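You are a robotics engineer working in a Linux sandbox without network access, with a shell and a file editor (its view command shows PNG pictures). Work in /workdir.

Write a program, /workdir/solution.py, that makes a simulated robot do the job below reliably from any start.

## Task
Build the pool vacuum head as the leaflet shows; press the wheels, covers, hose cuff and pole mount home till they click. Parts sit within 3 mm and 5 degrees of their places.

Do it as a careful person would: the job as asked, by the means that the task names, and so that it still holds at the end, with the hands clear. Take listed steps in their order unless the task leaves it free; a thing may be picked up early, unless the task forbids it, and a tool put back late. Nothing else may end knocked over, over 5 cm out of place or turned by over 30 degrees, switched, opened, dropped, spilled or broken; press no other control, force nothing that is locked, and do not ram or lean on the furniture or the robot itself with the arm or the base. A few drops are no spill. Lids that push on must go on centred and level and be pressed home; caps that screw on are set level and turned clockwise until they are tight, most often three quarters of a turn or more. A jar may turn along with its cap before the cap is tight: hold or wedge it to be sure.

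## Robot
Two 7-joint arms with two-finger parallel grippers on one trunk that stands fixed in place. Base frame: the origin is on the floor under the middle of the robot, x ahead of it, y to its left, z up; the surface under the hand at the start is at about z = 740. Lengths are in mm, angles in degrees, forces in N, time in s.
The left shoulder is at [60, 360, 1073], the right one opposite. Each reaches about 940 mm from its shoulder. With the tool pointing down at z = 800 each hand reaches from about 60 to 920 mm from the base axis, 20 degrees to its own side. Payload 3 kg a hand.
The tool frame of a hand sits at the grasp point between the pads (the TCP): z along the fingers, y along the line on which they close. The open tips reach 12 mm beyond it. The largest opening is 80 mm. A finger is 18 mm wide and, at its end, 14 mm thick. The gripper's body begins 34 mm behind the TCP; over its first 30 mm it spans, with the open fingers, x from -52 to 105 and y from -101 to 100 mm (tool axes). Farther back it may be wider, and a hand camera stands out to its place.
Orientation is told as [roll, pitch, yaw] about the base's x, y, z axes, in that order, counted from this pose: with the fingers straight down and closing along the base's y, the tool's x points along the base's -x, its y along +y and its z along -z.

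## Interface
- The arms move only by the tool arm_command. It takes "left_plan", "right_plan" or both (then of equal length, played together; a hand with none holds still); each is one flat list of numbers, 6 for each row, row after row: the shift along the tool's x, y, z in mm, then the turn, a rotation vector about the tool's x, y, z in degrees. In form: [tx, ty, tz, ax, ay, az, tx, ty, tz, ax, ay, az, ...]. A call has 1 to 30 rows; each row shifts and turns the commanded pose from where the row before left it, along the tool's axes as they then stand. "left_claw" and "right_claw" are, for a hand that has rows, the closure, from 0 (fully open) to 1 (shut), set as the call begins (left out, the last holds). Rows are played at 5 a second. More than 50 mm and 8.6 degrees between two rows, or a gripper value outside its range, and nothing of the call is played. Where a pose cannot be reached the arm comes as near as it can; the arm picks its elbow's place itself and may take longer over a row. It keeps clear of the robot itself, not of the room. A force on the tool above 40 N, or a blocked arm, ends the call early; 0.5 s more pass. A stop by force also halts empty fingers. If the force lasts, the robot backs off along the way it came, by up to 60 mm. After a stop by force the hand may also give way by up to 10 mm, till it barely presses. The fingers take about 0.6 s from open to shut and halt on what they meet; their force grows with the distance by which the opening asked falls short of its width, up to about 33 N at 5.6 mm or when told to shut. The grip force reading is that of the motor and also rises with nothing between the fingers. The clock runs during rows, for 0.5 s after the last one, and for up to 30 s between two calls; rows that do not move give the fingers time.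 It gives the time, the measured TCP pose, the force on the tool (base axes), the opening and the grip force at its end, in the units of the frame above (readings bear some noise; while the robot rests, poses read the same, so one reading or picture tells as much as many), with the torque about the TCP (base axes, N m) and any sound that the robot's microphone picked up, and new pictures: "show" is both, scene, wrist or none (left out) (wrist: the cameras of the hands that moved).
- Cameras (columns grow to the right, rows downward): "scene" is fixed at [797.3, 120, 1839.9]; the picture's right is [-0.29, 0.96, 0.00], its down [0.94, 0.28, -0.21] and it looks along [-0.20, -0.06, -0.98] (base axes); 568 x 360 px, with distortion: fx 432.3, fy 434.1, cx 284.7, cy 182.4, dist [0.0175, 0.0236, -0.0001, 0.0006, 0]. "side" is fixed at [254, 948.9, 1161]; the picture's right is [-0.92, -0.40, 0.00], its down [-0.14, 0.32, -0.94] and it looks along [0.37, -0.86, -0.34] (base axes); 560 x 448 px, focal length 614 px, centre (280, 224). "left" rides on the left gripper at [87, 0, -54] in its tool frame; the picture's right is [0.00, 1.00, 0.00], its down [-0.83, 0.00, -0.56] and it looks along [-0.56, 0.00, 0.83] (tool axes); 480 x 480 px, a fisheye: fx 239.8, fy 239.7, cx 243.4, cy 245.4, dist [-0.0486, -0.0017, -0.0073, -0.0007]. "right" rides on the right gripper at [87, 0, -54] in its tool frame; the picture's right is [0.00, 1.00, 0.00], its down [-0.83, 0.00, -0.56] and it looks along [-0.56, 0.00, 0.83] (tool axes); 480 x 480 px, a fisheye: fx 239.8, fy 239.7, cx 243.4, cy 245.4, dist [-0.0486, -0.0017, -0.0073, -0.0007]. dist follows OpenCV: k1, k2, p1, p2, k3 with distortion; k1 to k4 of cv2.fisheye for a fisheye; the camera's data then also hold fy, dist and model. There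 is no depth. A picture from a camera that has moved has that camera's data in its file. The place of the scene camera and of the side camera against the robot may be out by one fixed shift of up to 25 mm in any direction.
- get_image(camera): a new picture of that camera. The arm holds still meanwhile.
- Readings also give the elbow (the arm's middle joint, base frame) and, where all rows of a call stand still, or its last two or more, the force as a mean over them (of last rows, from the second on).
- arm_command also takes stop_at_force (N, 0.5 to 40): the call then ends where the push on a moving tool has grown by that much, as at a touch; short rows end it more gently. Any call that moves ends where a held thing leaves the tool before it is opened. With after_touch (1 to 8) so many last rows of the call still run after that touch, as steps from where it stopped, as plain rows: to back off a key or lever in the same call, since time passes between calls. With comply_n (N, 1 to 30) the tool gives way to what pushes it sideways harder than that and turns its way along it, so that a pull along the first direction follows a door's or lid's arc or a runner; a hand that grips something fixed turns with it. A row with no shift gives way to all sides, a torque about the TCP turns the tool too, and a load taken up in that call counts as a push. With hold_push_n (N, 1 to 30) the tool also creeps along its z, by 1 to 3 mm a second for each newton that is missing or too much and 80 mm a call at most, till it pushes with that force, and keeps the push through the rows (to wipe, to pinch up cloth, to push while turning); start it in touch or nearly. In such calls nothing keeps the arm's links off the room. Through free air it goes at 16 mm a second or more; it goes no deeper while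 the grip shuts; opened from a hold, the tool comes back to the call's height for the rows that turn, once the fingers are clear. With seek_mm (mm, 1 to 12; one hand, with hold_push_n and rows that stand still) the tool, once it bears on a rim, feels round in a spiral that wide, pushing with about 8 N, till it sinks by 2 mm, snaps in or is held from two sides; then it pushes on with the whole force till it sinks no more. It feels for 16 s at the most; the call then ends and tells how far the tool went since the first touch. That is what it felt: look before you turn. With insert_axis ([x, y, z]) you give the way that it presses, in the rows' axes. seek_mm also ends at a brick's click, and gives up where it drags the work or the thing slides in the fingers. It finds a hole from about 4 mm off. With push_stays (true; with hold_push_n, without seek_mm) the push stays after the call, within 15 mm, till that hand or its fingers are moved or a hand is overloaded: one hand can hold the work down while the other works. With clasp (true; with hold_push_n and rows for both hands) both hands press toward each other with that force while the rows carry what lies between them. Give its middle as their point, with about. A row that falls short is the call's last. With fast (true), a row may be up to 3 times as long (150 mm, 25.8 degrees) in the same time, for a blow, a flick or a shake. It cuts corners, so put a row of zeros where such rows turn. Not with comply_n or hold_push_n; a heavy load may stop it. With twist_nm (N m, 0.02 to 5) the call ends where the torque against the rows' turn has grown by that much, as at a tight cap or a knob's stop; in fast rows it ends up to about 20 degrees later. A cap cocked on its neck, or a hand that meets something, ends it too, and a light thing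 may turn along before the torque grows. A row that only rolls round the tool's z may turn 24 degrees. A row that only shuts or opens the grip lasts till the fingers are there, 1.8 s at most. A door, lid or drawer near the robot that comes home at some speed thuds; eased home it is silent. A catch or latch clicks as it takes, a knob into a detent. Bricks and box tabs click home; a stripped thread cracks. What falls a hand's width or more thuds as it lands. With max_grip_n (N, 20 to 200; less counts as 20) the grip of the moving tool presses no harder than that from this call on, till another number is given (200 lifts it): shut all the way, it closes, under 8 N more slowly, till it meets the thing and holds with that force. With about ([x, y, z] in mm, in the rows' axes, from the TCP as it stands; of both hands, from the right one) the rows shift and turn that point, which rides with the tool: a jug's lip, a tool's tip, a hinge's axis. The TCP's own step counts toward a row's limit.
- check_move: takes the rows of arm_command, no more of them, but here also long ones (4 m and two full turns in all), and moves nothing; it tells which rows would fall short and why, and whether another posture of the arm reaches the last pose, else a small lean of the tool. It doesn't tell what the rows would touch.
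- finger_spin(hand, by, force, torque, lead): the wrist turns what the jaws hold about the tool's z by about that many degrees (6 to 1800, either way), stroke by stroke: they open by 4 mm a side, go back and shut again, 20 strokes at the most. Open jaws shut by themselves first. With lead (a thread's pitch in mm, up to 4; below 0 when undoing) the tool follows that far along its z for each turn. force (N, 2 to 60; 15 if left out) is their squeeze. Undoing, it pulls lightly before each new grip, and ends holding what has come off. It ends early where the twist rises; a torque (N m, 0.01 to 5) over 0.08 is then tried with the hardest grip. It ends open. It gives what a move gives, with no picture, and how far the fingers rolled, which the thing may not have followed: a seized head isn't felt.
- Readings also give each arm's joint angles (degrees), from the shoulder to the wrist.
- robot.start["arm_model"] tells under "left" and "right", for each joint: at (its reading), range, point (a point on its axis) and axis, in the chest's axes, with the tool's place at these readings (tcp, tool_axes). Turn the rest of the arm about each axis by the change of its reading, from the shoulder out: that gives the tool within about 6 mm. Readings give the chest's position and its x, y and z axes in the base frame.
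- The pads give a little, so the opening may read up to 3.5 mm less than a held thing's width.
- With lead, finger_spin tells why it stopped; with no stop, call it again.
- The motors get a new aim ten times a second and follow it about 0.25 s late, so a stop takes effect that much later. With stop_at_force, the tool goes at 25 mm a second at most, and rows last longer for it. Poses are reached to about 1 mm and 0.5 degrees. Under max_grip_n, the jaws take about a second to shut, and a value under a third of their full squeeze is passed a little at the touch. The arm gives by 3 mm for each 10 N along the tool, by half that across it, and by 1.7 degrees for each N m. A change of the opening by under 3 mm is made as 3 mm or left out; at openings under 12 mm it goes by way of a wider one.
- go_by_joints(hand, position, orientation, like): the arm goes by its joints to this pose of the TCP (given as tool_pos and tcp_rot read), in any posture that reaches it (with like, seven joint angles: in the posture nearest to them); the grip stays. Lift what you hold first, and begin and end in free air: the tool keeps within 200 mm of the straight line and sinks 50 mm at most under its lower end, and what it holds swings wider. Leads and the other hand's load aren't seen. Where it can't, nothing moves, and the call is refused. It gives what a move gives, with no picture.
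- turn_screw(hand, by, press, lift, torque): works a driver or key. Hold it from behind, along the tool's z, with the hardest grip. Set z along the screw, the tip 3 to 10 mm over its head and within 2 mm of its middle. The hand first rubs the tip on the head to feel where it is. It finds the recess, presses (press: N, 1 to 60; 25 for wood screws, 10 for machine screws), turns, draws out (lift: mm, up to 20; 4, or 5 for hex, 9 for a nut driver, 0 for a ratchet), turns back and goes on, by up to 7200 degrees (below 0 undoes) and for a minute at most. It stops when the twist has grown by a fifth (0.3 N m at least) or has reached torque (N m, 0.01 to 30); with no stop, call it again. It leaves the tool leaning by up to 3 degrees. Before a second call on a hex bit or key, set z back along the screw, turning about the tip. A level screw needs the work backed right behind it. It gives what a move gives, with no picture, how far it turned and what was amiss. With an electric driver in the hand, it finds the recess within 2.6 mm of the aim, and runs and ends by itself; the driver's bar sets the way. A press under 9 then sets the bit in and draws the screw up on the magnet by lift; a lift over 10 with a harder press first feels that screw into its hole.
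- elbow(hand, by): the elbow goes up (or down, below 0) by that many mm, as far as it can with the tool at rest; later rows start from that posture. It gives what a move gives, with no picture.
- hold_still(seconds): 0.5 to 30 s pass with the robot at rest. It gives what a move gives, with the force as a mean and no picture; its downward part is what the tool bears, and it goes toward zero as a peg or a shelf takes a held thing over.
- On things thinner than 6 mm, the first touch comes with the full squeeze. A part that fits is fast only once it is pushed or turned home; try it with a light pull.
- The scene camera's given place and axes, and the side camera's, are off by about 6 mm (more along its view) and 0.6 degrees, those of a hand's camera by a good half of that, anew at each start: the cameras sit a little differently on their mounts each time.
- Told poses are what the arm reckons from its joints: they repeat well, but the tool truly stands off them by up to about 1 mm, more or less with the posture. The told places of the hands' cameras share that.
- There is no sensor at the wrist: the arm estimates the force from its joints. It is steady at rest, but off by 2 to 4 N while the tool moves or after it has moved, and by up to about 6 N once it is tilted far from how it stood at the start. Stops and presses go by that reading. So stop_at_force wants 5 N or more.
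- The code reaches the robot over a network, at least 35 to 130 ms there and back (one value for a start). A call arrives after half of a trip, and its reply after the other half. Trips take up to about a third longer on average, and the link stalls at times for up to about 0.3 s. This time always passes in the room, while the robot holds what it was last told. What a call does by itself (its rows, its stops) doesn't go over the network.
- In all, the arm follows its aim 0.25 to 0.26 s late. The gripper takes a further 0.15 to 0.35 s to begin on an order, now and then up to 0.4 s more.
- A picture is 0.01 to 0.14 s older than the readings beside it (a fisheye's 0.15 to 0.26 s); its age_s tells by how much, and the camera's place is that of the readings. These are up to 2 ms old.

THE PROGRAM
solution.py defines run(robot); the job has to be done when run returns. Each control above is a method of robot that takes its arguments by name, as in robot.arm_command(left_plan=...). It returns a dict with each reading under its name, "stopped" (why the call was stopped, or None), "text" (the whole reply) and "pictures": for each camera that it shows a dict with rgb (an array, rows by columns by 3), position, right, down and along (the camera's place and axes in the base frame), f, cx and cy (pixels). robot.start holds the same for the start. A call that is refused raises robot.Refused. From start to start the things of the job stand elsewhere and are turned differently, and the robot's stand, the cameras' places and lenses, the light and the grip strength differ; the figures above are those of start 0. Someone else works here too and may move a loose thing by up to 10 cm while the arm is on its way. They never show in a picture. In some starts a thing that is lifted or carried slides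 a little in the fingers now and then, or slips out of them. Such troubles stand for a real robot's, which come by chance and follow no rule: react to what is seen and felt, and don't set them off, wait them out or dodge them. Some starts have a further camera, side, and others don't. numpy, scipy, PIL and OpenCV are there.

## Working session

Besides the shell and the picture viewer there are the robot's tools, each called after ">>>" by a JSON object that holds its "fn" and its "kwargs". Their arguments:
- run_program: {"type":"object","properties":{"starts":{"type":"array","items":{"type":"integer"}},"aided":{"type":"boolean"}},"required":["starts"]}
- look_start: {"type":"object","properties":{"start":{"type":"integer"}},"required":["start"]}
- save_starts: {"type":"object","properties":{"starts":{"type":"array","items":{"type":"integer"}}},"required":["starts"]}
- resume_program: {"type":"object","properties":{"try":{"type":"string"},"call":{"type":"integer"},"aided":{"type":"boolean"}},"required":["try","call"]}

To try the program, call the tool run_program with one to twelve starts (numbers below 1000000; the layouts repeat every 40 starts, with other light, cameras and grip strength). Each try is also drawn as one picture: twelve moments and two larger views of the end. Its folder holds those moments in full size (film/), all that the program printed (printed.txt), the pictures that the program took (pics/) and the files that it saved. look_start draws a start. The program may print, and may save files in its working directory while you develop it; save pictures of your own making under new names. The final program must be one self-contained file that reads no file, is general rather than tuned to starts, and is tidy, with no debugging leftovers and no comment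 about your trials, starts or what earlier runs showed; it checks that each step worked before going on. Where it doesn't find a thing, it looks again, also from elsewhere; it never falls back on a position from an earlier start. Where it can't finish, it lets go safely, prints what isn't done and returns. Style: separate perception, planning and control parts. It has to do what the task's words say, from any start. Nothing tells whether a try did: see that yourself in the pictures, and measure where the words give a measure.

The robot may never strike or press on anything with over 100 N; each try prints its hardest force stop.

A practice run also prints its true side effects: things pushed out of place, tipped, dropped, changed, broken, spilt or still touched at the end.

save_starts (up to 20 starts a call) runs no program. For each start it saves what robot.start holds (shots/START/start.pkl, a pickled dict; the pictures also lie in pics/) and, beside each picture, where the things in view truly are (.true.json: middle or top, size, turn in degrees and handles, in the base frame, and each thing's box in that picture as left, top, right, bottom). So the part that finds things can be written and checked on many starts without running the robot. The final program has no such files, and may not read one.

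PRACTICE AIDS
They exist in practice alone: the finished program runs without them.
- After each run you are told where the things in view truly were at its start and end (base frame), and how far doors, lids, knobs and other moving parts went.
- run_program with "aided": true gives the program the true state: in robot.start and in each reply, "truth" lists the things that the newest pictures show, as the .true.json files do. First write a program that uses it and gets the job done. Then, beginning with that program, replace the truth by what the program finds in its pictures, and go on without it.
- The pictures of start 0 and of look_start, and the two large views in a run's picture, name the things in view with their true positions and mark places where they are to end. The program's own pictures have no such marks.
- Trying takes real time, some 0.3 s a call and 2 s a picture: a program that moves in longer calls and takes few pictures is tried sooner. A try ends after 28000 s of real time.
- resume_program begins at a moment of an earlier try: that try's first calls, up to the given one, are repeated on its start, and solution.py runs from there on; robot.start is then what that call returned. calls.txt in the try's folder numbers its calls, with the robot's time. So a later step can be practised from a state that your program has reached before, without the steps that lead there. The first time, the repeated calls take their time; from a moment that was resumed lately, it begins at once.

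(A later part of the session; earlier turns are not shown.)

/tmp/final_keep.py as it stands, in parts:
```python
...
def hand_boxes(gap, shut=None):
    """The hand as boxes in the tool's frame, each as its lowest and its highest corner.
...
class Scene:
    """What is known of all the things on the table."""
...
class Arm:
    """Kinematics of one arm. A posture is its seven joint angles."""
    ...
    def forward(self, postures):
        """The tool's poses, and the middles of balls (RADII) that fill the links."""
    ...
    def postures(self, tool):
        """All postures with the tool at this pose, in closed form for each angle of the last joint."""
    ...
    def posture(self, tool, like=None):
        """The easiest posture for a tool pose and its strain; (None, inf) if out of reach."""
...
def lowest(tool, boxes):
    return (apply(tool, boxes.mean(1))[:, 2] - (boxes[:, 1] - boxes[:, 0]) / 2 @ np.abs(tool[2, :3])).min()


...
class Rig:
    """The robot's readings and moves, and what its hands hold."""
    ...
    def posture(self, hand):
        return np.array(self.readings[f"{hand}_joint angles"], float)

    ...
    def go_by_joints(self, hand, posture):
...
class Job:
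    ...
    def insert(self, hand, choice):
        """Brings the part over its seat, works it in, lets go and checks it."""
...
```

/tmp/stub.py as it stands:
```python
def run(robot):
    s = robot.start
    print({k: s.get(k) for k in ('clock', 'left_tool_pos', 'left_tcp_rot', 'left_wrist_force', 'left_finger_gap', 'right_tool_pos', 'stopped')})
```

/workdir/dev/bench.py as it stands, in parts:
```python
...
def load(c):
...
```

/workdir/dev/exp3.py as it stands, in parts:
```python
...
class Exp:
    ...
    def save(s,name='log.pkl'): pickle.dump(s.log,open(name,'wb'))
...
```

```bash
cd /workdir; sed -n 1134,1262p solution.py; sed -n 1499,1561p solution.py; sed -n 1722,1769p solution.py; sed -n 2059,2110p solution.py
```

```text
def about(axis, angles):
    return Rotation.from_rotvec(np.multiply.outer(np.nan_to_num(angles), axis)).as_matrix()


class Arm:
    """Kinematics of one arm. A posture is its seven joint angles."""

    UPPER, FORE, HAND = np.array([[82.5, 0, 316], [-82.5, 0, 384], [-88, 0, 207]])
    RADII = np.array([85, 80, 80, 80, 75, 75, 80, 85, 62.0])

    def __init__(self, model, chest):
        self.shoulder = np.add(chest, model["point"][0])
        self.limits = np.array(model["range"], float)
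        self.signs = np.where(np.arange(7) % 2, 1.0, np.sign(model["axis"][0][2]))
        self.failures = []  # tool poses at which a step has gone wrong
        side = np.sign(self.shoulder[1])
        self.parked = self.posture(shift(330, 520 * side, TABLE + 290) @ turn(Z, 30 * side) @ TOOL_DOWN)[0]

    def forward(self, postures):
        """The tool's poses, and the middles of balls (RADII) that fill the links."""
        q = np.radians(np.atleast_2d(postures) * self.signs).T
        upper = about(Z, q[0]) @ about(Y, q[1]) @ about(Z, q[2])
        fore = upper @ about(Y, q[3])
        hand = fore @ about(Z, q[4]) @ about(Y, q[5])
        elbow = self.shoulder + upper @ self.UPPER
        wrist = elbow + fore @ self.FORE
        tools = np.tile(np.eye(4), (len(wrist), 1, 1))
        tools[:, :3, :3], tools[:, :3, 3] = hand @ about(Z, q[6]), wrist + hand @ self.HAND
        balls = [self.shoulder + share * (elbow - self.shoulder) for share in (0, 0.35, 0.7, 1)]
        balls += [wrist - share * fore[..., 2] for share in (290, 190, 95, 0)]
        return tools, np.stack(balls + [wrist + hand @ (self.HAND * X)], 1)

    def postures(self, tool):
        """All postures with the tool at this pose, in closed form for each angle of the last joint."""
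        q7 = np.radians(np.arange(*self.limits[6], 1.5)) * self.signs[6]
        hand = tool[:3, :3] @ about(Z, -q7)
        back = np.einsum("nji,nj->ni", hand, self.shoulder - tool[:3, 3] + hand @ self.HAND)
        upper, fore = np.linalg.norm(self.UPPER), np.linalg.norm(self.FORE)
        bend = ((back ** 2).sum(1) - upper ** 2 - fore ** 2) / (2 * upper * fore)
        q4 = (np.arccos(np.clip(bend, -1, 1)) + np.arctan2(*self.UPPER[::2]) - np.arctan2(*self.FORE[::2]))
        seen = -self.FORE - about(Y, -q4) @ self.UPPER
        slant = seen[:, 2] / np.hypot(back[:, 0], back[:, 2])
        real = (np.abs(bend) < 1) & (np.abs(slant) < 1)
        if not real.any():
            return np.zeros((0, 7))
        q4, q7, hand, back, seen, slant = (v[real] for v in (q4, q7, hand, back, seen, slant))
        found = []
        for wrist in (1, -1):
            q6 = wrist * np.arccos(slant) - np.arctan2(back[:, 0], back[:, 2])
            bent = np.einsum("nij,nj->ni", about(Y, q6), back)
            q5 = np.arctan2(0, seen[:, 0]) - np.arctan2(bent[:, 1], bent[:, 0])
            m = hand @ about(Y, -q6) @ about(Z, -q5) @ about(Y, -q4)
            found += [np.column_stack([np.arctan2(s * m[:, 1, 2], s * m[:, 0, 2]),
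                                       s * np.arccos(np.clip(m[:, 2, 2], -1, 1)),
                                       np.arctan2(s * m[:, 2, 1], -s * m[:, 2, 0]), q4, q5, q6, q7])
                      for s in (1, -1)]
        low, high = self.limits.T
        found = (np.degrees(np.vstack(found)) * self.signs - low) % 360 + low
        return found[((found > low + 4) & (found < high - 4)).all(1)]

    def strain(self, postures):
        """Grows near the joints' limits, near full stretch and away from elbow up."""
        room = np.minimum(postures - self.limits[:, 0], self.limits[:, 1] - postures)
        return ((np.maximum(0, 28 - room) ** 2).sum(-1) / 120
                + (np.maximum(0, 62 - postures[..., 3]) / 14) ** 2
                + ((postures[..., [0, 2, 4]] / [70, 55, 90]) ** 2).sum(-1))

    def posture(self, tool, like=None):
        """The easiest posture for a tool pose and its strain; (None, inf) if out of reach."""
        found = self.postures(tool)
        if not len(found):
            return None, np.inf
        strain = self.strain(found)
        best = (strain if like is None else strain + (((found - like) / 12) ** 2).sum(1)).argmin()
        return found[best], strain[best]


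def box_distance(boxes, points):
    """The least distance from any of the points to any of the boxes; below zero inside."""
    if not len(points):
        return np.inf
    out = [np.maximum(boxes[:, 0, i, None] - points[:, i], points[:, i] - boxes[:, 1, i, None]) for i in range(3)]
    deepest = np.maximum(np.maximum(out[0], out[1]), out[2]).min()
    return deepest if deepest < 0 else np.sqrt(sum(np.maximum(one, 0) ** 2 for one in out).min())


def lowest(tool, boxes):
    return (apply(tool, boxes.mean(1))[:, 2] - (boxes[:, 1] - boxes[:, 0]) / 2 @ np.abs(tool[2, :3])).min()


class Obstacles:
    """The table and the surfaces of some things, to measure a hand's distance from."""

    def __init__(self, things):
        self.floor = TABLE
        self.points = np.concatenate([np.zeros((0, 3))] + [
            apply(thing.pose, thing.kind.mesh.surface[0]) for thing in things])
        self.tree = cKDTree(self.points)

    def distance(self, tool, boxes, limit):
        """From boxes that ride with the tool to the nearest thing or the table, up to the limit."""
        least = min(limit, lowest(tool, boxes) - self.floor)
        low, high = boxes.min((0, 1)) - limit, boxes.max((0, 1)) + limit
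        local = tool[:3, :3].T @ (self.points[self.points[:, 2] > lowest(tool, boxes) - limit] - tool[:3, 3]).T
        near = ((local > low[:, None]) & (local < high[:, None])).all(0)
        return min(least, box_distance(boxes, local[:, near].T))

    def ball_distance(self, balls):
        """From the balls of an arm's links to the nearest thing or the table."""
        nearest = self.tree.query(balls, distance_upper_bound=150)[0]
        return (np.minimum(nearest, balls[..., 2] - TABLE) - Arm.RADII).min()


def load_boxes(kind, grip, gap):
    """The boxes of a hand, with one more round the part that it holds."""
    corners = apply(inv(grip), kind.mesh.corners)
    return np.concatenate([hand_boxes(gap), [[corners.min(0), corners.max(0)]]])


def lean_of(tool):
    return math.degrees(math.acos(max(-1.0, min(1.0, -tool[2, 2]))))


def gate_of(tool):
    """Where the straight way along the fingers to a pick begins."""
    return backed(tool, GATE / np.cos(np.radians(lean_of(tool))))


@dataclass
class PathPlanner:
    """Finds moves by the joints that keep one arm and its load off the things and the other arm."""

    def __init__(self, arm, boxes, obstacles, other_arm, other_posture, other_boxes):
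        self.arm, self.boxes, self.obstacles = arm, boxes, obstacles
        tools, balls = other_arm.forward(other_posture)
        self.other_tool, self.other_balls, self.other_boxes = tools[0], balls[0], other_boxes
        self.outline = boxes_mesh(boxes).surface[0][::6]

    def room(self, posture):
        """The least distance from the arm in this posture to anything, up to twice the berth."""
        (tool,), (balls,) = self.arm.forward(posture)
        apart = np.linalg.norm(balls[:, None] - self.other_balls, axis=2) - Arm.RADII[:, None] - Arm.RADII
        outline = apply(tool, self.outline)
        to_links = np.linalg.norm(outline[:, None] - self.other_balls, axis=2) - Arm.RADII
        back = inv(self.other_tool)
        to_hand = [box_distance(self.other_boxes, apply(back, balls[i:i + 1])) - Arm.RADII[i] for i in (-3, -2, -1)]
        return min(self.obstacles.distance(tool, self.boxes, 2 * BERTH), self.obstacles.ball_distance(balls),
                   apart.min(), to_links.min(), *to_hand, box_distance(self.other_boxes, apply(back, outline)))

    def is_clear(self, start, goal, least):
        steps = np.linspace(start, goal, int(np.abs((goal - start) * [1, 1, 1, 1, 0.5, 0.5, 0.25]).max() / 1.5) + 3)
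        places = self.arm.forward(steps)[0][:, :3, 3]
        if places[:, 2].min() < min(places[0, 2], places[-1, 2]) - 35:
            return False
        order = np.argsort(np.random.default_rng(0).random(len(steps)))
        return all(self.room(steps[i]) >= least for i in order)

    def clearing(self, posture, least):
        """The roomiest posture that is a short, clear step away from this one."""
        tool = self.arm.forward(posture)[0][0]
        steps = [self.arm.posture(shift(*60 * unit(way)) @ tool, posture)[0]
                 for way in itertools.product((-1, 0, 1), (0, -1, 1), (1, 0)) if any(way)]
        return max((step for step in steps if step is not None and self.is_clear(posture, step, least)),
                   key=self.room, default=posture)

    def routes(self, start, goal):
        """Lists of postures by way of which the arm might go, the shortest first."""
        lift, random = -np.eye(7)[1], np.random.default_rng(0)
        routes = [[]] + [[start + share * (goal - start) + angle * lift for share in shares]
                         for angle in (5, 10, 18, 30) for shares in ((0.5,), (0.2, 0.8), (0, 0.5, 1))]
        routes += [[start + 12 * lift, self.arm.parked, goal + 12 * lift], [self.arm.parked]]
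        routes += [[start + 8 * lift, (start + goal) / 2 + 15 * lift + random.normal(0, 22, 7), goal + 8 * lift]
                   for _ in range(40)]
        return [[np.clip(via, self.arm.limits[:, 0] + 6, self.arm.limits[:, 1] - 6) for via in route]
                for route in routes]

    def paths(self, start, goal):
        """Yields clear lists of postures that end at the goal; if need be, they first step out of tight places."""
        ends = [lowest(tool, self.boxes) for tool in self.arm.forward([start, goal])[0]]
        self.obstacles.floor = min(CRUISE, *ends) - BERTH
        if self.room(goal) < 4:
            return
        for berth, roundabout in itertools.product((BERTH, BERTH / 2), (False, True)):
            least = min(berth, self.room(start) - 1, self.room(goal) - 1)
            head = [start] + [self.clearing(start, least) for _ in range(roundabout)]
            tail = [self.clearing(goal, least) for _ in range(roundabout)] + [goal]
            for route in self.routes(head[-1], tail[0]):
                stops = head + route + tail
                if all(self.is_clear(a, b, least) for a, b in zip(stops, stops[1:])):
                    yield stops[1:]


            hold.tries = 0
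            raise Setback(f"the {hold.thing.kind.name} can't be made out in the fingers")

    def travel(self, hand, goal, toward=None):
        """Takes a hand through free air to a pose, in a posture from which it can go on toward another."""
        arm = self.arms[hand]
        like = None if toward is None else arm.posture(toward)[0]
        posture = arm.posture(goal, like)[0]
        if posture is None:
            raise Setback(f"the {hand} hand can't reach there")
        if OTHER[hand] not in self.holds:
            self.park(OTHER[hand])
        self.travel_to_posture(hand, posture)

    def park(self, hand):
        if np.abs(self.posture(hand) - self.arms[hand].parked).max() > 8:
            self.travel_to_posture(hand, self.arms[hand].parked)

    def travel_to_posture(self, hand, goal):
        arm, other = self.arms[hand], OTHER[hand]
        obstacles = Obstacles(self.scene.besides())
        for _ in range(3):
            if obstacles.distance(self.tool(hand), self.boxes(hand), BERTH) < 0.7 * BERTH:
                self.glide(hand, raised(self.tool(hand), 35))
        for _ in range(3):
            planner = PathPlanner(arm, self.boxes(hand), obstacles,
                                  self.arms[other], self.posture(other), self.boxes(other))
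            start = self.posture(hand)
            for path in itertools.islice(planner.paths(start, goal), 6):
                if all(self.go_by_joints(hand, posture) for posture in path):
                    return
                if np.abs(self.posture(hand) - start).max() > 1:
                    break
            else:
                break
        raise Setback(f"the {hand} arm found no free way")

    def go_by_joints(self, hand, posture):
        tool = self.arms[hand].forward(posture)[0][0]
        with warnings.catch_warnings(action="ignore"):
            angles = Rotation.from_matrix((tool @ TOOL_DOWN)[:3, :3]).as_euler("xyz", degrees=True)
        self.call(self.robot.go_by_joints, hand=hand, position=tool[:3, 3].tolist(),
                  orientation=angles.tolist(), like=posture.tolist())
        arrived = max(gap_between(self.tool(hand), tool)) < 5
        self.aims[hand] = tool if arrived else self.tool(hand)
        return arrived


    def pick(self, thing, choice):
        """Comes down on a part, correcting the aim from two pictures on the way, grips and lifts it."""
        rig, scene, kind, planned = self.rig, self.scene, thing.kind, thing.pose
        hand, grasp, tool, views = choice.hand, choice.grasp, choice.tool, []
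        thing.state = "lost"  # till it is seen again, since it may be moved meanwhile
        with rig.approach(hand, gate_of(tool), tool):
            rig.set_jaws(hand, grasp.gap)
            for distance in (30, 0):
                views += rig.look(hand)
                if not (scene.follow(thing, views[-1:]) and scene.follow(thing, views, 2.0)):
                    scene.search(views[-1:], around(thing.pose[:3, 3], 150))
                    raise Setback(f"the {kind.name} is no longer where it was")
                scene.review(views[-1], but=thing)
                tool = kind.nearest_twin(thing.pose, planned) @ inv(planned) @ choice.tool
                if PartPlanner(rig.arms, scene, thing).take_cost(hand, tool, grasp, -1.0) == np.inf:
                    raise Setback(f"the way to the {kind.name} is not free")
                rig.reach(hand, backed(tool, distance), pace=15 if distance else 3, touch=7)
            self.close_on(hand, thing, thing.pose, grasp)
        rig.reach(hand, raised(rig.tool(hand), GATE), touch=20)

    def close_on(self, hand, thing, pose, grasp):
        """Shuts the fingers on a part seen at this pose; if they don't find its width, they open again."""
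        rig = self.rig
        rig.set_jaws(hand, 0)
        if not (0.5 * grasp.width if grasp.rough else grasp.width - 4.2) < rig.gap(hand) < grasp.width + 3:
            rig.set_jaws(hand, grasp.gap)
            raise Setback(f"the fingers missed the {thing.kind.name}")
        rig.holds[hand] = Hold.taken(thing, pose, rig.tool(hand), grasp, rig.gap(hand))
        thing.state, thing.clicked = "held", False

    def hand_over(self, giver, choice, planner):
        """Passes the part to the other hand in the air, which takes it by other faces."""
        rig, taker = self.rig, choice.hand
        hold, grasp = rig.holds[giver], Grasp(choice.tool, choice.grasp.width)
        place = planner.meeting_place(giver, hold.grasp, grasp)
        if place is None:
            hold.tries = 0
            raise Setback("there is no room for a handover")
        rig.travel(giver, place @ hold.grasp.pose)
        with rig.approach(taker, backed(place @ grasp.pose, GATE), place @ grasp.pose):
            rig.set_jaws(taker, grasp.gap)
            rig.see_hold(giver, rig.look(giver))
            if room_between(hold.grasp, grasp) < 1:
                raise Setback(f"the {hold.thing.kind.name} has slid in the fingers")
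            rig.reach(taker, backed(hold.thing.pose @ grasp.pose, 28), touch=7)
            seen = fit_edges(hold.thing.kind.mesh, hold.thing.pose, rig.look(giver, taker), [2.0] * 6, 10)
            pose = hold.thing.kind.nearest_twin(seen.pose, hold.thing.pose)
            rig.reach(taker, pose @ grasp.pose, pace=4, touch=7)
            self.close_on(taker, hold.thing, pose, grasp)
            rig.release(giver)
            rig.reach(giver, backed(rig.tool(giver), GATE))
```

```bash
cd /workdir; sed -n 284,305p solution.py; sed -n 386,405p solution.py; cat > /tmp/proj.py <<'E'
import json,numpy as np,cv2
from PIL import Image
def proj(d,P):
    R=np.array([d['right'],d['down'],d['along']]); q=(P-np.array(d['position']))@R.T
    r=np.hypot(q[:,0],q[:,1]); th=np.arctan2(r,q[:,2]); k=d['dist']
    t=th*(1+k[0]*th**2+k[1]*th**4+k[2]*th**6+k[3]*th**8)
    return np.c_[d['cx']+d['f']*t*q[:,0]/r,d['cy']+d['fy']*t*q[:,1]/r],th<1.4
def outline(x,y,a):
    t=np.linspace(-1,1,40); L,W=150,80
    p=np.r_[np.c_[t*L,t*0+W],np.c_[t*L,t*0-W],np.c_[t*0+L,t*W],np.c_[t*0-L,t*W]]
    c,s=np.cos(np.radians(a)),np.sin(np.radians(a))
    return np.c_[p@np.array([[c,s],[-s,c]])+(x,y),np.full(len(p),755)]
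out=[]
for n in ['177_left','188_right','200_right','202_left','212_left','215_left']:
    d=json.load(open(f'runs/040_start260/pics/{n}.json')); im=np.array(Image.open(f'runs/040_start260/pics/{n}.png').convert('RGB'))
    for pose,col in(((644,176,-90),(255,0,0)),((639,137,-97),(0,255,0))):
        uv,ok=proj(d,outline(*pose))
        for u,v in uv[ok]: cv2.circle(im,(int(round(u)),int(round(v))),1,col,-1)
    cv2.putText(im,n,(4,16),0,0.5,(255,255,0),1); out.append(im)
Image.fromarray(np.vstack([np.hstack(out[:3]),np.hstack(out[3:])])).save('/tmp/when260.png')
E
python3 /tmp/proj.py
```

```text
def body_mesh():
    stacks = [capped(rectangle(150.2, 80.2, 8.3, 16), rectangle(150.2, 80.2, PLATE, 16))]
    slot = np.array([rectangle(8.3, 22.2, PLATE + 0.01), rectangle(8.2, 22.1, PLATE + 0.01),
                     rectangle(8.2, 22.1, PLATE - 0.2)])
    prong = np.array([[4.3, PLATE, 0], [13, PLATE, 0], [8.9, 30, 0], [6.1, 30, 0], [4.3, 26.3, 0]])
    for place in FORKS:
        stacks.append(apply(shift(*place), slot))
        for side in (-10.9, 10.9):
            cheek = shift(*place) @ shift(x=side)
            stacks.append(apply(cheek, block(2.6, 4.5, PLATE, 18.9)))
            stacks += [apply(cheek @ frame((0, 0, 0), way * Y, way * X),
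                             capped(prong - 2.6 * Z, prong + 2.6 * Z)) for way in (1, -1)]
    for x, y in POCKETS:
        stacks.append(apply(shift(x, y), fence((10, 31.1), (12.6, 33.7), PLATE, 18.85)[2:]))
        if y > 0:
            stacks.append(apply(shift(x), fence((12, 67), (12.6, 67.5), PLATE, 18.85)[:4]))
    ring = [(20.3, PLATE), (20.2, PLATE), (20.2, 24.8), (16.7, 24.8), (16.7, PLATE)]
    stacks.append(apply(shift(*PORT), lathe(ring)))
    stacks.append(apply(shift(*SOCKET), fence((20.45, 13.6), (23.1, 16.25), PLATE, 21.9)))
    return Mesh(*stacks)


LEAFLET_ORDER = [WHEEL, WEIGHT, COVER, CUFF, POLE_MOUNT]
KINDS = [BODY, LEAFLET, HOLDER] + LEAFLET_ORDER


def hand_boxes(gap, shut=None):
    """The hand as boxes in the tool's frame, each as its lowest and its highest corner.

    With shut, the fingers' boxes take in their way from the one opening to the other.
    """
    inner, outer = (gap if shut is None else shut) / 2, gap / 2
    boxes = [[(-21, -104, -62), (21, 104, -34)], [(-32, -104, -102), (32, 104, -62)],
             [(-52, -17, -77), (0, 17, -41)], [(-47, -47, -260), (47, 47, -102)],
             [(-70, -75, -145), (0, 75, -106)], [(25, -6, -96), (80, 6, -66)],
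             [(72, -18, -79), (108, 18, -54)], [(84, -18, -54), (103, 18, -43)]]
    for half, thick, back, front in ((9, 14.5, 2, 12), (9.5, 20, -8, 2), (10.5, 27, -34, -8)):
        boxes += [[(-half, inner, back), (half, outer + thick, front)],
                  [(-half, -outer - thick, back), (half, -inner, front)]]
    return np.array(boxes, float)
```

View /tmp/when260.png

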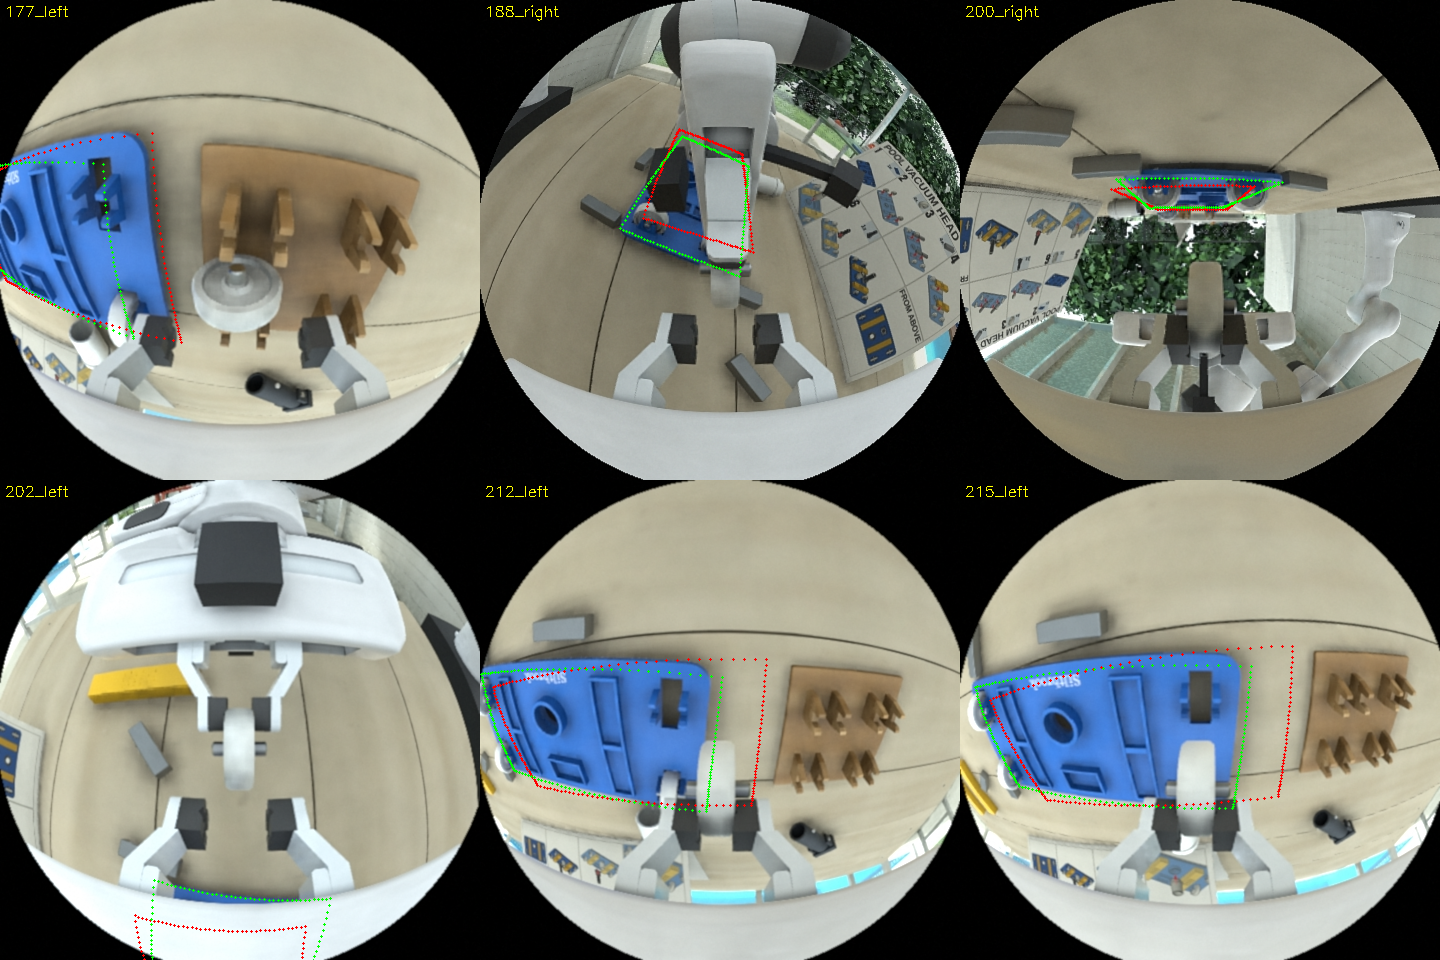

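```bash
cd /workdir; cat > solution.py <<'E'
def run(robot):
    s = robot.start
    print({k: v for k, v in s.items() if k.startswith('left_') or k in ('clock', 'stopped')})
    print(s['text'][:900])
E
cp solution.py /tmp/stub.py; grep -nE "^(BERTH|CRUISE|GATE|TABLE)|BERTH *=|CRUISE *=" /tmp/final_keep.py; sed -n 1609,1660p /tmp/final_keep.py
```

```text
200:TABLE = 740.0
1128:GATE = 75.0        # straight approaches begin this far out
1129:BERTH = 14.0       # free moves keep this far from everything
1130:CRUISE = 800.0     # and stay this high, since loose things may have been moved
class Rig:
    """The robot's readings and moves, and what its hands hold."""

    STILL = [0.0] * 6

    def __init__(self, robot, scene):
        self.robot, self.scene, self.readings = robot, scene, robot.start
        self.arms = {hand: Arm(robot.start["arm_model"][hand], robot.start["chest position"]) for hand in OTHER}
        self.mounts = {hand: np.eye(4) for hand in OTHER}
        self.aims = {hand: self.tool(hand) for hand in OTHER}  # the commanded poses, from which rows count
        self.holds = {}
        self.clicks = 0

    def tool(self, hand):
        pose = shift(*self.readings[f"{hand}_tool_pos"])
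        pose[:3, :3] = Rotation.from_euler("xyz", self.readings[f"{hand}_tcp_rot"], degrees=True).as_matrix()
        return pose @ TOOL_DOWN

    def posture(self, hand):
        return np.array(self.readings[f"{hand}_joint angles"], float)

    def gap(self, hand):
        return self.readings[f"{hand}_finger_gap"]

    def boxes(self, hand):
        hold = self.holds.get(hand)
        return load_boxes(hold.thing.kind, hold.grasp.pose, self.gap(hand)) if hold else hand_boxes(self.gap(hand))

    def call(self, control, **arguments):
        """Runs a control, keeps track of the held parts and returns whether it ran to its end."""
        try:
            self.readings = control(**arguments)
        except self.robot.Refused:
            return False
        if "left the tool" in str(self.readings["stopped"]):  # the fingers may still be shutting on nothing
            later = self.robot.hold_still(seconds=1)
            self.readings = self.readings | {name: later[name] for name in later if name.endswith("finger_gap")}
        sounds = "".join(line for line in self.readings["text"].splitlines() if line.startswith("heard"))
        self.clicks += "snap" in sounds or "click" in sounds
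        for hand in OTHER if "pop" in sounds else ():
            self.scene.note_pop(self.tool(hand)[:3, 3])
        for hand, hold in list(self.holds.items()):
            hold.thing.pose = self.tool(hand) @ inv(hold.grasp.pose)
            if self.gap(hand) < hold.grasp.width - 6:  # the fingers have it by something else, if at all
                hold.tries = 0
            if self.gap(hand) < 1:
                del self.holds[hand]
                self.aims[hand] = self.tool(hand)
                hold.thing.state, hold.thing.pose[2, 3] = "lost", TABLE + 10
                raise Setback(f"the {hold.thing.kind.name} slipped out of the fingers")
        return not self.readings["stopped"]
```

>>> {"fn": "resume_program", "kwargs": {"try": "040_start260", "call": 150}}

```text
start 260: the program ran to its end; ended at 356 s after 0 calls; force stops 0; side effects: vac wheel is still touched; picture: runs/046_start260/film.png
truly, at the start (base frame, mm): vacuum head body middle [642.0, 176.0, 755.0], turned -90.0 degrees; ballast weight middle [711.0, -151.0, 748.0], turned 39.0 degrees; ballast weight middle [505.0, 21.0, 748.0], turned -106.0 degrees; ballast weight middle [702.0, -44.0, 748.0], turned -102.0 degrees; ballast weight middle [530.0, 172.0, 748.0], turned -9.0 degrees; wheel middle [701.0, 547.0, 754.0], turned -34.0 degrees; wheel middle [638.0, 375.0, 768.0], turned -176.0 degrees; wheel middle [513.0, 524.0, 754.0], turned 163.0 degrees; wheel middle [428.0, 252.0, 754.0], turned 30.0 degrees; weight cover middle [737.0, -231.0, 750.0], turned -86.0 degrees; weight cover middle [771.0, -353.0, 750.0], turned -76.0 degrees; hose cuff middle [775.0, 217.0, 761.0], turned -179.0 degrees; pole mount middle [826.0, 435.0, 754.0], turned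 -47.0 degrees; wheel holder middle [637.0, 411.0, 758.0], turned -89.0 degrees
truly, at the end (base frame, mm): vacuum head body middle [644.0, 176.0, 755.0], turned -90.0 degrees; ballast weight middle [711.0, -151.0, 748.0], turned 39.0 degrees; ballast weight middle [505.0, 21.0, 748.0], turned -106.0 degrees; ballast weight middle [702.0, -44.0, 748.0], turned -102.0 degrees; ballast weight middle [530.0, 172.0, 748.0], turned -9.0 degrees; wheel middle [689.0, 54.0, 763.0], turned 89.0 degrees; wheel middle [637.0, 375.0, 842.0], turned -176.0 degrees; wheel middle [597.0, 55.0, 763.0], turned -90.0 degrees; wheel middle [691.0, 298.0, 763.0], turned 90.0 degrees; weight cover middle [737.0, -231.0, 750.0], turned -86.0 degrees; weight cover middle [771.0, -353.0, 750.0], turned -76.0 degrees; hose cuff middle [775.0, 217.0, 761.0], turned -179.0 degrees; pole mount middle [826.0, 435.0, 754.0], turned -47.0 degrees; wheel holder middle [637.0, 411.0, 758.0], turned -89.0 degrees
{'stopped': None, 'clock': 356.1, 'left_tool_pos': [636.4, 374.6, 846.7], 'left_tcp_rot': [-4.2, -0.3, 4.0], 'left_wrist_force': [-1.1, -0.1, -0.6], 'left_ft_torque': [-0.18, 0.12, -0.37], 'left_finger_gap': 42.4, 'left_grasp_force': 45.0, 'left_joint angles': [-2.2, 24.4, 0.2, 121.9, 7.5, 33.5, -4.3], 'left_elbow': [265.0, 367.9, 1327.0]}
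clock: 356.1
left_tool_pos: [636.4, 374.6, 846.7]
left_tcp_rot: [-4.2, -0.3, 4.0]
left_wrist_force: [-1.1, -0.1, -0.6]
left_ft_torque: [-0.18, 0.12, -0.37]
left_finger_gap: 42.4
left_grasp_force: 45.0
left_joint angles: [-2.2, 24.4, 0.2, 121.9, 7.5, 33.5, -4.3]
left_elbow: [265.0, 367.9, 1327.0]
right_tool_pos: [330.4, -520.0, 1030.0]
right_tcp_rot: [0.2, -0.1, -29.7]
right_wrist_force: [-0.4, 0.0, -0.7]
right_ft_torque: [-0.15, -0.08, -0.04]
right_finger_gap: 55.4
right_grasp_force: 0.1
right_joint angles: [-10.5, -43.3, -20.3, 161.8, -15.7, 60.6, 12.0]
right_elbow: [-103.1, -359.1, 1355.8]
left joints allow a turn about the tool's z of: [250.0, -150.0]
chest position: [0.2, -0.0, 1072.9]
chest axes: [[1.0, 0.0, -0.0001], [0.0, 1.0, 0.0], [0.0001, 0.0, 1.0]]
```

>>> {"fn": "resume_program", "kwargs": {"try": "040_start260", "call": 151}}

```text
start 260: the program ran to its end; ended at 359 s after 0 calls; force stops 0; side effects: none; picture: runs/047_start260/film.png
truly, at the start (base frame, mm): vacuum head body middle [642.0, 176.0, 755.0], turned -90.0 degrees; ballast weight middle [711.0, -151.0, 748.0], turned 39.0 degrees; ballast weight middle [505.0, 21.0, 748.0], turned -106.0 degrees; ballast weight middle [702.0, -44.0, 748.0], turned -102.0 degrees; ballast weight middle [530.0, 172.0, 748.0], turned -9.0 degrees; wheel middle [701.0, 547.0, 754.0], turned -34.0 degrees; wheel middle [638.0, 375.0, 768.0], turned -176.0 degrees; wheel middle [513.0, 524.0, 754.0], turned 163.0 degrees; wheel middle [428.0, 252.0, 754.0], turned 30.0 degrees; weight cover middle [737.0, -231.0, 750.0], turned -86.0 degrees; weight cover middle [771.0, -353.0, 750.0], turned -76.0 degrees; hose cuff middle [775.0, 217.0, 761.0], turned -179.0 degrees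; pole mount middle [826.0, 435.0, 754.0], turned -47.0 degrees; wheel holder middle [637.0, 411.0, 758.0], turned -89.0 degrees
truly, at the end (base frame, mm): vacuum head body middle [644.0, 176.0, 755.0], turned -90.0 degrees; ballast weight middle [711.0, -151.0, 748.0], turned 39.0 degrees; ballast weight middle [505.0, 21.0, 748.0], turned -106.0 degrees; ballast weight middle [702.0, -44.0, 748.0], turned -102.0 degrees; ballast weight middle [530.0, 172.0, 748.0], turned -9.0 degrees; wheel middle [689.0, 54.0, 763.0], turned 89.0 degrees; wheel middle [645.0, 369.0, 766.0], turned 171.0 degrees; wheel middle [597.0, 55.0, 763.0], turned -90.0 degrees; wheel middle [691.0, 298.0, 763.0], turned 90.0 degrees; weight cover middle [737.0, -231.0, 750.0], turned -86.0 degrees; weight cover middle [771.0, -353.0, 750.0], turned -76.0 degrees; hose cuff middle [775.0, 217.0, 761.0], turned -179.0 degrees; pole mount middle [826.0, 435.0, 754.0], turned -47.0 degrees; leaflet middle [958.0, 53.0, 873.0], turned -83.0 degrees
{'stopped': None, 'clock': 358.6, 'left_tool_pos': [621.0, -108.1, 878.0], 'left_tcp_rot': [74.9, 25.1, -180.0], 'left_wrist_force': [-0.8, -2.7, -2.1], 'left_ft_torque': [-0.41, 0.01, -0.08], 'left_finger_gap': 0.0, 'left_grasp_force': 34.9, 'left_joint angles': [2.2, 48.6, 35.0, 99.6, 97.7, 39.4, 94.1], 'left_elbow': [340.0, 301.9, 1231.0]}
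clock: 358.6
left_tool_pos: [621.0, -108.1, 878.0]
left_tcp_rot: [74.9, 25.1, -180.0]
left_wrist_force: [-0.8, -2.7, -2.1]
left_ft_torque: [-0.41, 0.01, -0.08]
left_finger_gap: 0.0
left_grasp_force: 34.9
left_joint angles: [2.2, 48.6, 35.0, 99.6, 97.7, 39.4, 94.1]
left_elbow: [340.0, 301.9, 1231.0]
right_tool_pos: [330.2, -520.1, 1030.0]
right_tcp_rot: [0.2, -0.1, -29.7]
right_wrist_force: [0.1, 0.6, -0.3]
right_ft_torque: [-0.2, 0.01, -0.09]
right_finger_gap: 55.4
right_grasp_force: 0.1
right_joint angles: [-10.5, -43.3, -20.3, 161.8, -15.7, 60.6, 12.0]
right_elbow: [-103.1, -359.1, 1355.8]
chest position: [0.1, -0.0, 1072.9]
chest axes: [[1.0, -0.0001, 0.0], [0.0001, 1.0, 0.0], [0.0, 0.0, 1.0]]
```

>>> {"fn": "resume_program", "kwargs": {"try": "040_start260", "call": 153}}

```text
start 260: the program ran to its end; ended at 364 s after 0 calls; force stops 0; side effects: none; picture: runs/048_start260/film.png
truly, at the start (base frame, mm): vacuum head body middle [642.0, 176.0, 755.0], turned -90.0 degrees; ballast weight middle [711.0, -151.0, 748.0], turned 39.0 degrees; ballast weight middle [505.0, 21.0, 748.0], turned -106.0 degrees; ballast weight middle [702.0, -44.0, 748.0], turned -102.0 degrees; ballast weight middle [530.0, 172.0, 748.0], turned -9.0 degrees; wheel middle [701.0, 547.0, 754.0], turned -34.0 degrees; wheel middle [638.0, 375.0, 768.0], turned -176.0 degrees; wheel middle [513.0, 524.0, 754.0], turned 163.0 degrees; wheel middle [428.0, 252.0, 754.0], turned 30.0 degrees; weight cover middle [737.0, -231.0, 750.0], turned -86.0 degrees; weight cover middle [771.0, -353.0, 750.0], turned -76.0 degrees; hose cuff middle [775.0, 217.0, 761.0], turned -179.0 degrees; pole mount middle [826.0, 435.0, 754.0], turned -47.0 degrees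; wheel holder middle [637.0, 411.0, 758.0], turned -89.0 degrees
truly, at the end (base frame, mm): vacuum head body middle [644.0, 176.0, 755.0], turned -90.0 degrees; ballast weight middle [711.0, -151.0, 748.0], turned 39.0 degrees; ballast weight middle [505.0, 21.0, 748.0], turned -106.0 degrees; ballast weight middle [702.0, -44.0, 748.0], turned -102.0 degrees; ballast weight middle [530.0, 172.0, 748.0], turned -9.0 degrees; wheel middle [689.0, 54.0, 763.0], turned 89.0 degrees; wheel middle [608.0, 227.0, 767.0], turned -167.0 degrees; wheel middle [597.0, 55.0, 763.0], turned -90.0 degrees; wheel middle [691.0, 298.0, 763.0], turned 90.0 degrees; weight cover middle [737.0, -231.0, 750.0], turned -86.0 degrees; weight cover middle [771.0, -353.0, 750.0], turned -76.0 degrees; hose cuff middle [775.0, 217.0, 761.0], turned -179.0 degrees; pole mount middle [826.0, 435.0, 754.0], turned -47.0 degrees; wheel holder middle [637.0, 411.0, 758.0], turned -89.0 degrees; leaflet middle [958.0, 53.0, 873.0], turned -83.0 degrees
{'stopped': None, 'clock': 364.1, 'left_tool_pos': [651.1, 216.7, 824.9], 'left_tcp_rot': [16.6, 8.9, 53.4], 'left_wrist_force': [2.2, -2.1, -0.4], 'left_mean force': [2.07, -2.24, -0.33], 'left_ft_torque': [0.14, 0.33, -0.23], 'left_finger_gap': 0.0, 'left_grasp_force': 34.6, 'left_joint angles': [18.5, 39.4, -6.0, 96.3, 5.8, 63.4, 61.8], 'left_elbow': [312.9, 284.0, 1264.9]}
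clock: 364.1
left_tool_pos: [651.1, 216.7, 824.9]
left_tcp_rot: [16.6, 8.9, 53.4]
left_wrist_force: [2.2, -2.1, -0.4]
left_mean force: [2.07, -2.24, -0.33]
left_ft_torque: [0.14, 0.33, -0.23]
left_finger_gap: 0.0
left_grasp_force: 34.6
left_joint angles: [18.5, 39.4, -6.0, 96.3, 5.8, 63.4, 61.8]
left_elbow: [312.9, 284.0, 1264.9]
right_tool_pos: [610.6, -204.8, 899.7]
right_tcp_rot: [60.8, 60.7, -32.7]
right_wrist_force: [1.5, 2.0, -0.3]
right_mean force: [1.49, 1.97, -0.26]
right_ft_torque: [-0.28, -0.15, 0.01]
right_finger_gap: 25.4
right_grasp_force: 0.2
right_joint angles: [-34.2, 32.9, 34.2, 122.5, 75.2, 61.7, 6.9]
right_elbow: [275.2, -451.1, 1301.0]
right joints allow a turn about the tool's z of: [110.0, -220.0]
chest position: [0.1, -0.0, 1072.9]
chest axes: [[1.0, 0.0, 0.0], [0.0, 1.0, 0.0], [0.0, 0.0, 1.0]]
```

>>> {"fn": "save_starts", "kwargs": {"starts": [260]}}

```text
shots/260: start.pkl, pics/000_scene.true.json, pics/000_right.true.json, pics/000_left.true.json, pics/000_side.true.json
```

```bash
cd /workdir; cp /tmp/final_keep.py solution.py; md5sum solution.py
```

```text
b7cb8f1a6d95685aab9b377a463285dc  solution.py
```

```bash
cd /workdir; cat > /tmp/swing.py <<'E'
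import pickle,sys,numpy as np,warnings
sys.path.insert(0,'/workdir')
import solution as S
from scipy.spatial.transform import Rotation
st=pickle.load(open('shots/260/start.pkl','rb'))
arm=S.Arm(st['arm_model']['left'],st['chest position'])
a=np.array([-2.2,24.4,0.2,121.9,7.5,33.5,-4.3]); b=np.array([2.2,48.6,35.0,99.6,97.7,39.4,94.1]); m=np.array([18.5,39.4,-6.0,96.3,5.8,63.4,61.8])
def show(q,tag):
    t=arm.forward(q)[0][0]
    print(tag,np.round(q,1),t[:3,3].round(0),Rotation.from_matrix((t@S.TOOL_DOWN)[:3,:3]).as_euler('xyz',degrees=True).round(0),'lowest of hand %.0f'%S.lowest(t,S.hand_boxes(42)))
for s in np.linspace(0,1,11): show(a+s*(b-a),'%.1f'%s)
show(m,'stop')
print(arm.limits.tolist())
P=arm.postures(arm.forward(b)[0][0]); print(len(P))
for p in P:
    d=p-a; s=(m-a)@d/(d@d); r=np.linalg.norm(m-a-s*d)
    if r<25: print(p.round(0),round(s,2),round(r,1))
E
python3 /tmp/swing.py; grep -h go_by_joints runs/040_start260/calls.txt | wc -l; ls dev dev/src 2>/dev/null; cat dev/build.sh
```

```text
0.0 [ -2.2  24.4   0.2 121.9   7.5  33.5  -4.3] [636. 375. 846.] [-4. -0.  4.] lowest of hand 832
0.1 [ -1.8  26.8   3.7 119.7  16.5  34.1   5.5] [644. 325. 837.] [-10.   3.  18.] lowest of hand 818
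0.2 [ -1.3  29.2   7.2 117.4  25.5  34.7  15.4] [649. 275. 830.] [-15.   9.  31.] lowest of hand 808
0.3 [ -0.9  31.7  10.6 115.2  34.6  35.3  25.2] [651. 223. 825.] [-18.  18.  43.] lowest of hand 801
0.4 [ -0.4  34.1  14.1 113.   43.6  35.9  35.1] [651. 171. 823.] [-17.  28.  56.] lowest of hand 800
0.5 [  0.   36.5  17.6 110.8  52.6  36.4  44.9] [648. 120. 824.] [-11.  38.  71.] lowest of hand 804
0.6 [  0.4  38.9  21.1 108.5  61.6  37.   54.7] [644.  69. 829.] [ 1. 47. 91.] lowest of hand 814
0.7 [  0.9  41.3  24.6 106.3  70.6  37.6  64.6] [639.  21. 837.] [ 21.  52. 117.] lowest of hand 815
0.8 [  1.3  43.8  28.  104.1  79.7  38.2  74.4] [633. -26. 848.] [ 45.  49. 145.] lowest of hand 800
0.9 [  1.8  46.2  31.5 101.8  88.7  38.8  84.3] [627. -69. 862.] [ 63.  39. 166.] lowest of hand 789
1.0 [ 2.2 48.6 35.  99.6 97.7 39.4 94.1] [ 621. -109.  879.] [  75.   25. -180.] lowest of hand 787
stop [18.5 39.4 -6.  96.3  5.8 63.4 61.8] [651. 216. 825.] [17.  9. 53.] lowest of hand 802
[[-164.0, 164.0], [-99.0, 99.0], [-164.0, 164.0], [6.0, 174.0], [-164.0, 164.0], [-33.0, 179.0], [-209.0, 119.0]]
50
96
dev:
alarm.py
bench.py
body.pkl
body2.pkl
build.sh
cam.py
cases.pkl
chaos.py
chaos_old.py
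dev_survey.py
early.py
ed.py
ends.py
ends029.txt
exp3.py
explib.py
fitdims.py
head.py
head2.py
ins.py
kin0.py
lib.py
mkcases.py
mock.py
models0.py
mont.py
only.py
pathtest.py
phantom.py
poptest.py
refine_body.py
rep.sh
rep2.py
replay.py
show.sh
src
summ.py
summ2.py
t.py
t1.py
t10.py
t11.py
t12.py
t13.py
t2.py
t3.py
t4.py
t5.py
t6.py
t7.py
t8.py
t9.py
tail.py
verify.py

dev/src:
10_geometry.py
20_models.py
30_camera.py
32_find.py
40_planning.py
50_control.py
60_job.py
#!/bin/sh
cd /workdir/dev; cat src/*.py > /tmp/final.py
if [ "$1" = final ]; then cp /tmp/final.py ../solution.py; elif [ "$1" = chaos ]; then cat /tmp/final.py tail.py chaos.py > ../solution.py; else cat /tmp/final.py tail.py > ../solution.py; fi
cd ..; python -c "import solution" && wc -l solution.py; rm -rf __pycache__
```

```bash
cd /workdir; grep -l "body is no longer" runs/*/printed.txt | tr '\n' ' '; echo
cat > /tmp/probe_tail.py <<'E'


def run(robot):
    rig = Rig(robot, Scene())
    a, b = rig.posture("left"), np.array([2.2, 48.6, 35.0, 99.6, 97.7, 39.4, 94.1])
    for share in SHARES:
        rig.go_by_joints("left", a + share * (b - a))
        r = rig.readings
        print(share, r["clock"], r["left_tool_pos"], r["left_finger_gap"], r["left_wrist_force"], r["stopped"],
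              [l for l in r["text"].splitlines() if l.startswith("heard")])
E
(cat /tmp/final_keep.py /tmp/probe_tail.py; echo "SHARES = [1.0]") > solution.py
```

```text
runs/032_start200/printed.txt runs/040_start260/printed.txt 
```

>>> {"fn": "resume_program", "kwargs": {"try": "040_start260", "call": 150}}

```text
start 260: the program ran to its end; ended at 361 s after 1 calls; force stops 0; side effects: vac wheel is still touched; picture: runs/050_start260/film.png
truly, at the start (base frame, mm): vacuum head body middle [642.0, 176.0, 755.0], turned -90.0 degrees; ballast weight middle [711.0, -151.0, 748.0], turned 39.0 degrees; ballast weight middle [505.0, 21.0, 748.0], turned -106.0 degrees; ballast weight middle [702.0, -44.0, 748.0], turned -102.0 degrees; ballast weight middle [530.0, 172.0, 748.0], turned -9.0 degrees; wheel middle [701.0, 547.0, 754.0], turned -34.0 degrees; wheel middle [638.0, 375.0, 768.0], turned -176.0 degrees; wheel middle [513.0, 524.0, 754.0], turned 163.0 degrees; wheel middle [428.0, 252.0, 754.0], turned 30.0 degrees; weight cover middle [737.0, -231.0, 750.0], turned -86.0 degrees; weight cover middle [771.0, -353.0, 750.0], turned -76.0 degrees; hose cuff middle [775.0, 217.0, 761.0], turned -179.0 degrees; pole mount middle [826.0, 435.0, 754.0], turned -47.0 degrees; wheel holder middle [637.0, 411.0, 758.0], turned -89.0 degrees
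truly, at the end (base frame, mm): vacuum head body middle [637.0, 151.0, 755.0], turned -95.0 degrees; ballast weight middle [711.0, -151.0, 748.0], turned 39.0 degrees; ballast weight middle [505.0, 21.0, 748.0], turned -106.0 degrees; ballast weight middle [702.0, -44.0, 748.0], turned -102.0 degrees; ballast weight middle [530.0, 172.0, 748.0], turned -9.0 degrees; wheel middle [673.0, 26.0, 763.0], turned 85.0 degrees; wheel middle [621.0, -112.0, 877.0], turned 0.0 degrees; wheel middle [581.0, 34.0, 763.0], turned -95.0 degrees; wheel middle [693.0, 269.0, 763.0], turned 86.0 degrees; weight cover middle [737.0, -231.0, 750.0], turned -86.0 degrees; weight cover middle [771.0, -353.0, 750.0], turned -76.0 degrees; hose cuff middle [775.0, 217.0, 761.0], turned -179.0 degrees; pole mount middle [826.0, 435.0, 754.0], turned -47.0 degrees; leaflet middle [958.0, 53.0, 873.0], turned -83.0 degrees
1.0 361.1 [621.3, -108.1, 878.5] 42.4 [-1.3, -4.8, -4.5] None []
```

```bash
cd /workdir; (cat /tmp/final_keep.py /tmp/probe_tail.py; echo "SHARES = [i / 12 for i in range(1, 13)]") > solution.py
```

```text
(no output)
```

>>> {"fn": "resume_program", "kwargs": {"try": "040_start260", "call": 150}}

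```text
start 260: the program ran to its end; ended at 368 s after 12 calls; force stops 0; side effects: vac wheel is still touched; picture: runs/051_start260/film.png
truly, at the start (base frame, mm): vacuum head body middle [642.0, 176.0, 755.0], turned -90.0 degrees; ballast weight middle [711.0, -151.0, 748.0], turned 39.0 degrees; ballast weight middle [505.0, 21.0, 748.0], turned -106.0 degrees; ballast weight middle [702.0, -44.0, 748.0], turned -102.0 degrees; ballast weight middle [530.0, 172.0, 748.0], turned -9.0 degrees; wheel middle [701.0, 547.0, 754.0], turned -34.0 degrees; wheel middle [638.0, 375.0, 768.0], turned -176.0 degrees; wheel middle [513.0, 524.0, 754.0], turned 163.0 degrees; wheel middle [428.0, 252.0, 754.0], turned 30.0 degrees; weight cover middle [737.0, -231.0, 750.0], turned -86.0 degrees; weight cover middle [771.0, -353.0, 750.0], turned -76.0 degrees; hose cuff middle [775.0, 217.0, 761.0], turned -179.0 degrees; pole mount middle [826.0, 435.0, 754.0], turned -47.0 degrees; wheel holder middle [637.0, 411.0, 758.0], turned -89.0 degrees
truly, at the end (base frame, mm): vacuum head body middle [644.0, 176.0, 755.0], turned -90.0 degrees; ballast weight middle [711.0, -151.0, 748.0], turned 39.0 degrees; ballast weight middle [505.0, 21.0, 748.0], turned -106.0 degrees; ballast weight middle [702.0, -44.0, 748.0], turned -102.0 degrees; ballast weight middle [530.0, 172.0, 748.0], turned -9.0 degrees; wheel middle [689.0, 54.0, 763.0], turned 89.0 degrees; wheel middle [621.0, -112.0, 877.0], turned 1.0 degrees; wheel middle [597.0, 55.0, 763.0], turned -90.0 degrees; wheel middle [691.0, 298.0, 763.0], turned 90.0 degrees; weight cover middle [737.0, -231.0, 750.0], turned -86.0 degrees; weight cover middle [771.0, -353.0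, 750.0], turned -76.0 degrees; hose cuff middle [775.0, 217.0, 761.0], turned -179.0 degrees; pole mount middle [826.0, 435.0, 754.0], turned -47.0 degrees; leaflet middle [958.0, 53.0, 873.0], turned -83.0 degrees
0.08333333333333333 357.1 [643.3, 333.6, 838.0] 42.4 [-0.3, -1.5, 0.2] None []
0.16666666666666666 358.1 [647.4, 291.5, 831.9] 42.4 [-0.3, -1.8, -0.2] None []
0.25 359.1 [650.1, 248.9, 827.0] 42.4 [0.8, -1.1, -0.2] None []
0.3333333333333333 360.1 [650.9, 205.7, 823.6] 42.4 [-1.3, -3.0, -1.1] None []
0.4166666666666667 361.1 [650.6, 162.4, 822.6] 42.4 [0.5, -2.5, -2.6] None []
0.5 362.2 [647.8, 119.5, 824.5] 42.4 [0.1, -4.1, -1.5] None []
0.5833333333333334 363.2 [645.4, 77.5, 828.2] 42.4 [-0.4, -2.0, -3.1] None []
0.6666666666666666 364.2 [640.8, 36.5, 833.4] 42.4 [-1.3, -3.4, -2.1] None []
0.75 365.2 [636.0, -3.1, 842.3] 42.4 [-1.5, -5.1, -0.7] None []
0.8333333333333334 366.2 [630.4, -40.7, 852.6] 42.4 [-2.4, -4.9, -2.7] None []
0.9166666666666666 367.2 [626.9, -75.6, 864.2] 42.4 [-1.8, -4.7, -2.2] None []
1.0 368.2 [621.2, -108.0, 878.6] 42.4 [-2.5, -4.8, -4.5] None []
```

```bash
cd /workdir; cp /tmp/final_keep.py solution.py; md5sum solution.py
```

```text
b7cb8f1a6d95685aab9b377a463285dc  solution.py
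```

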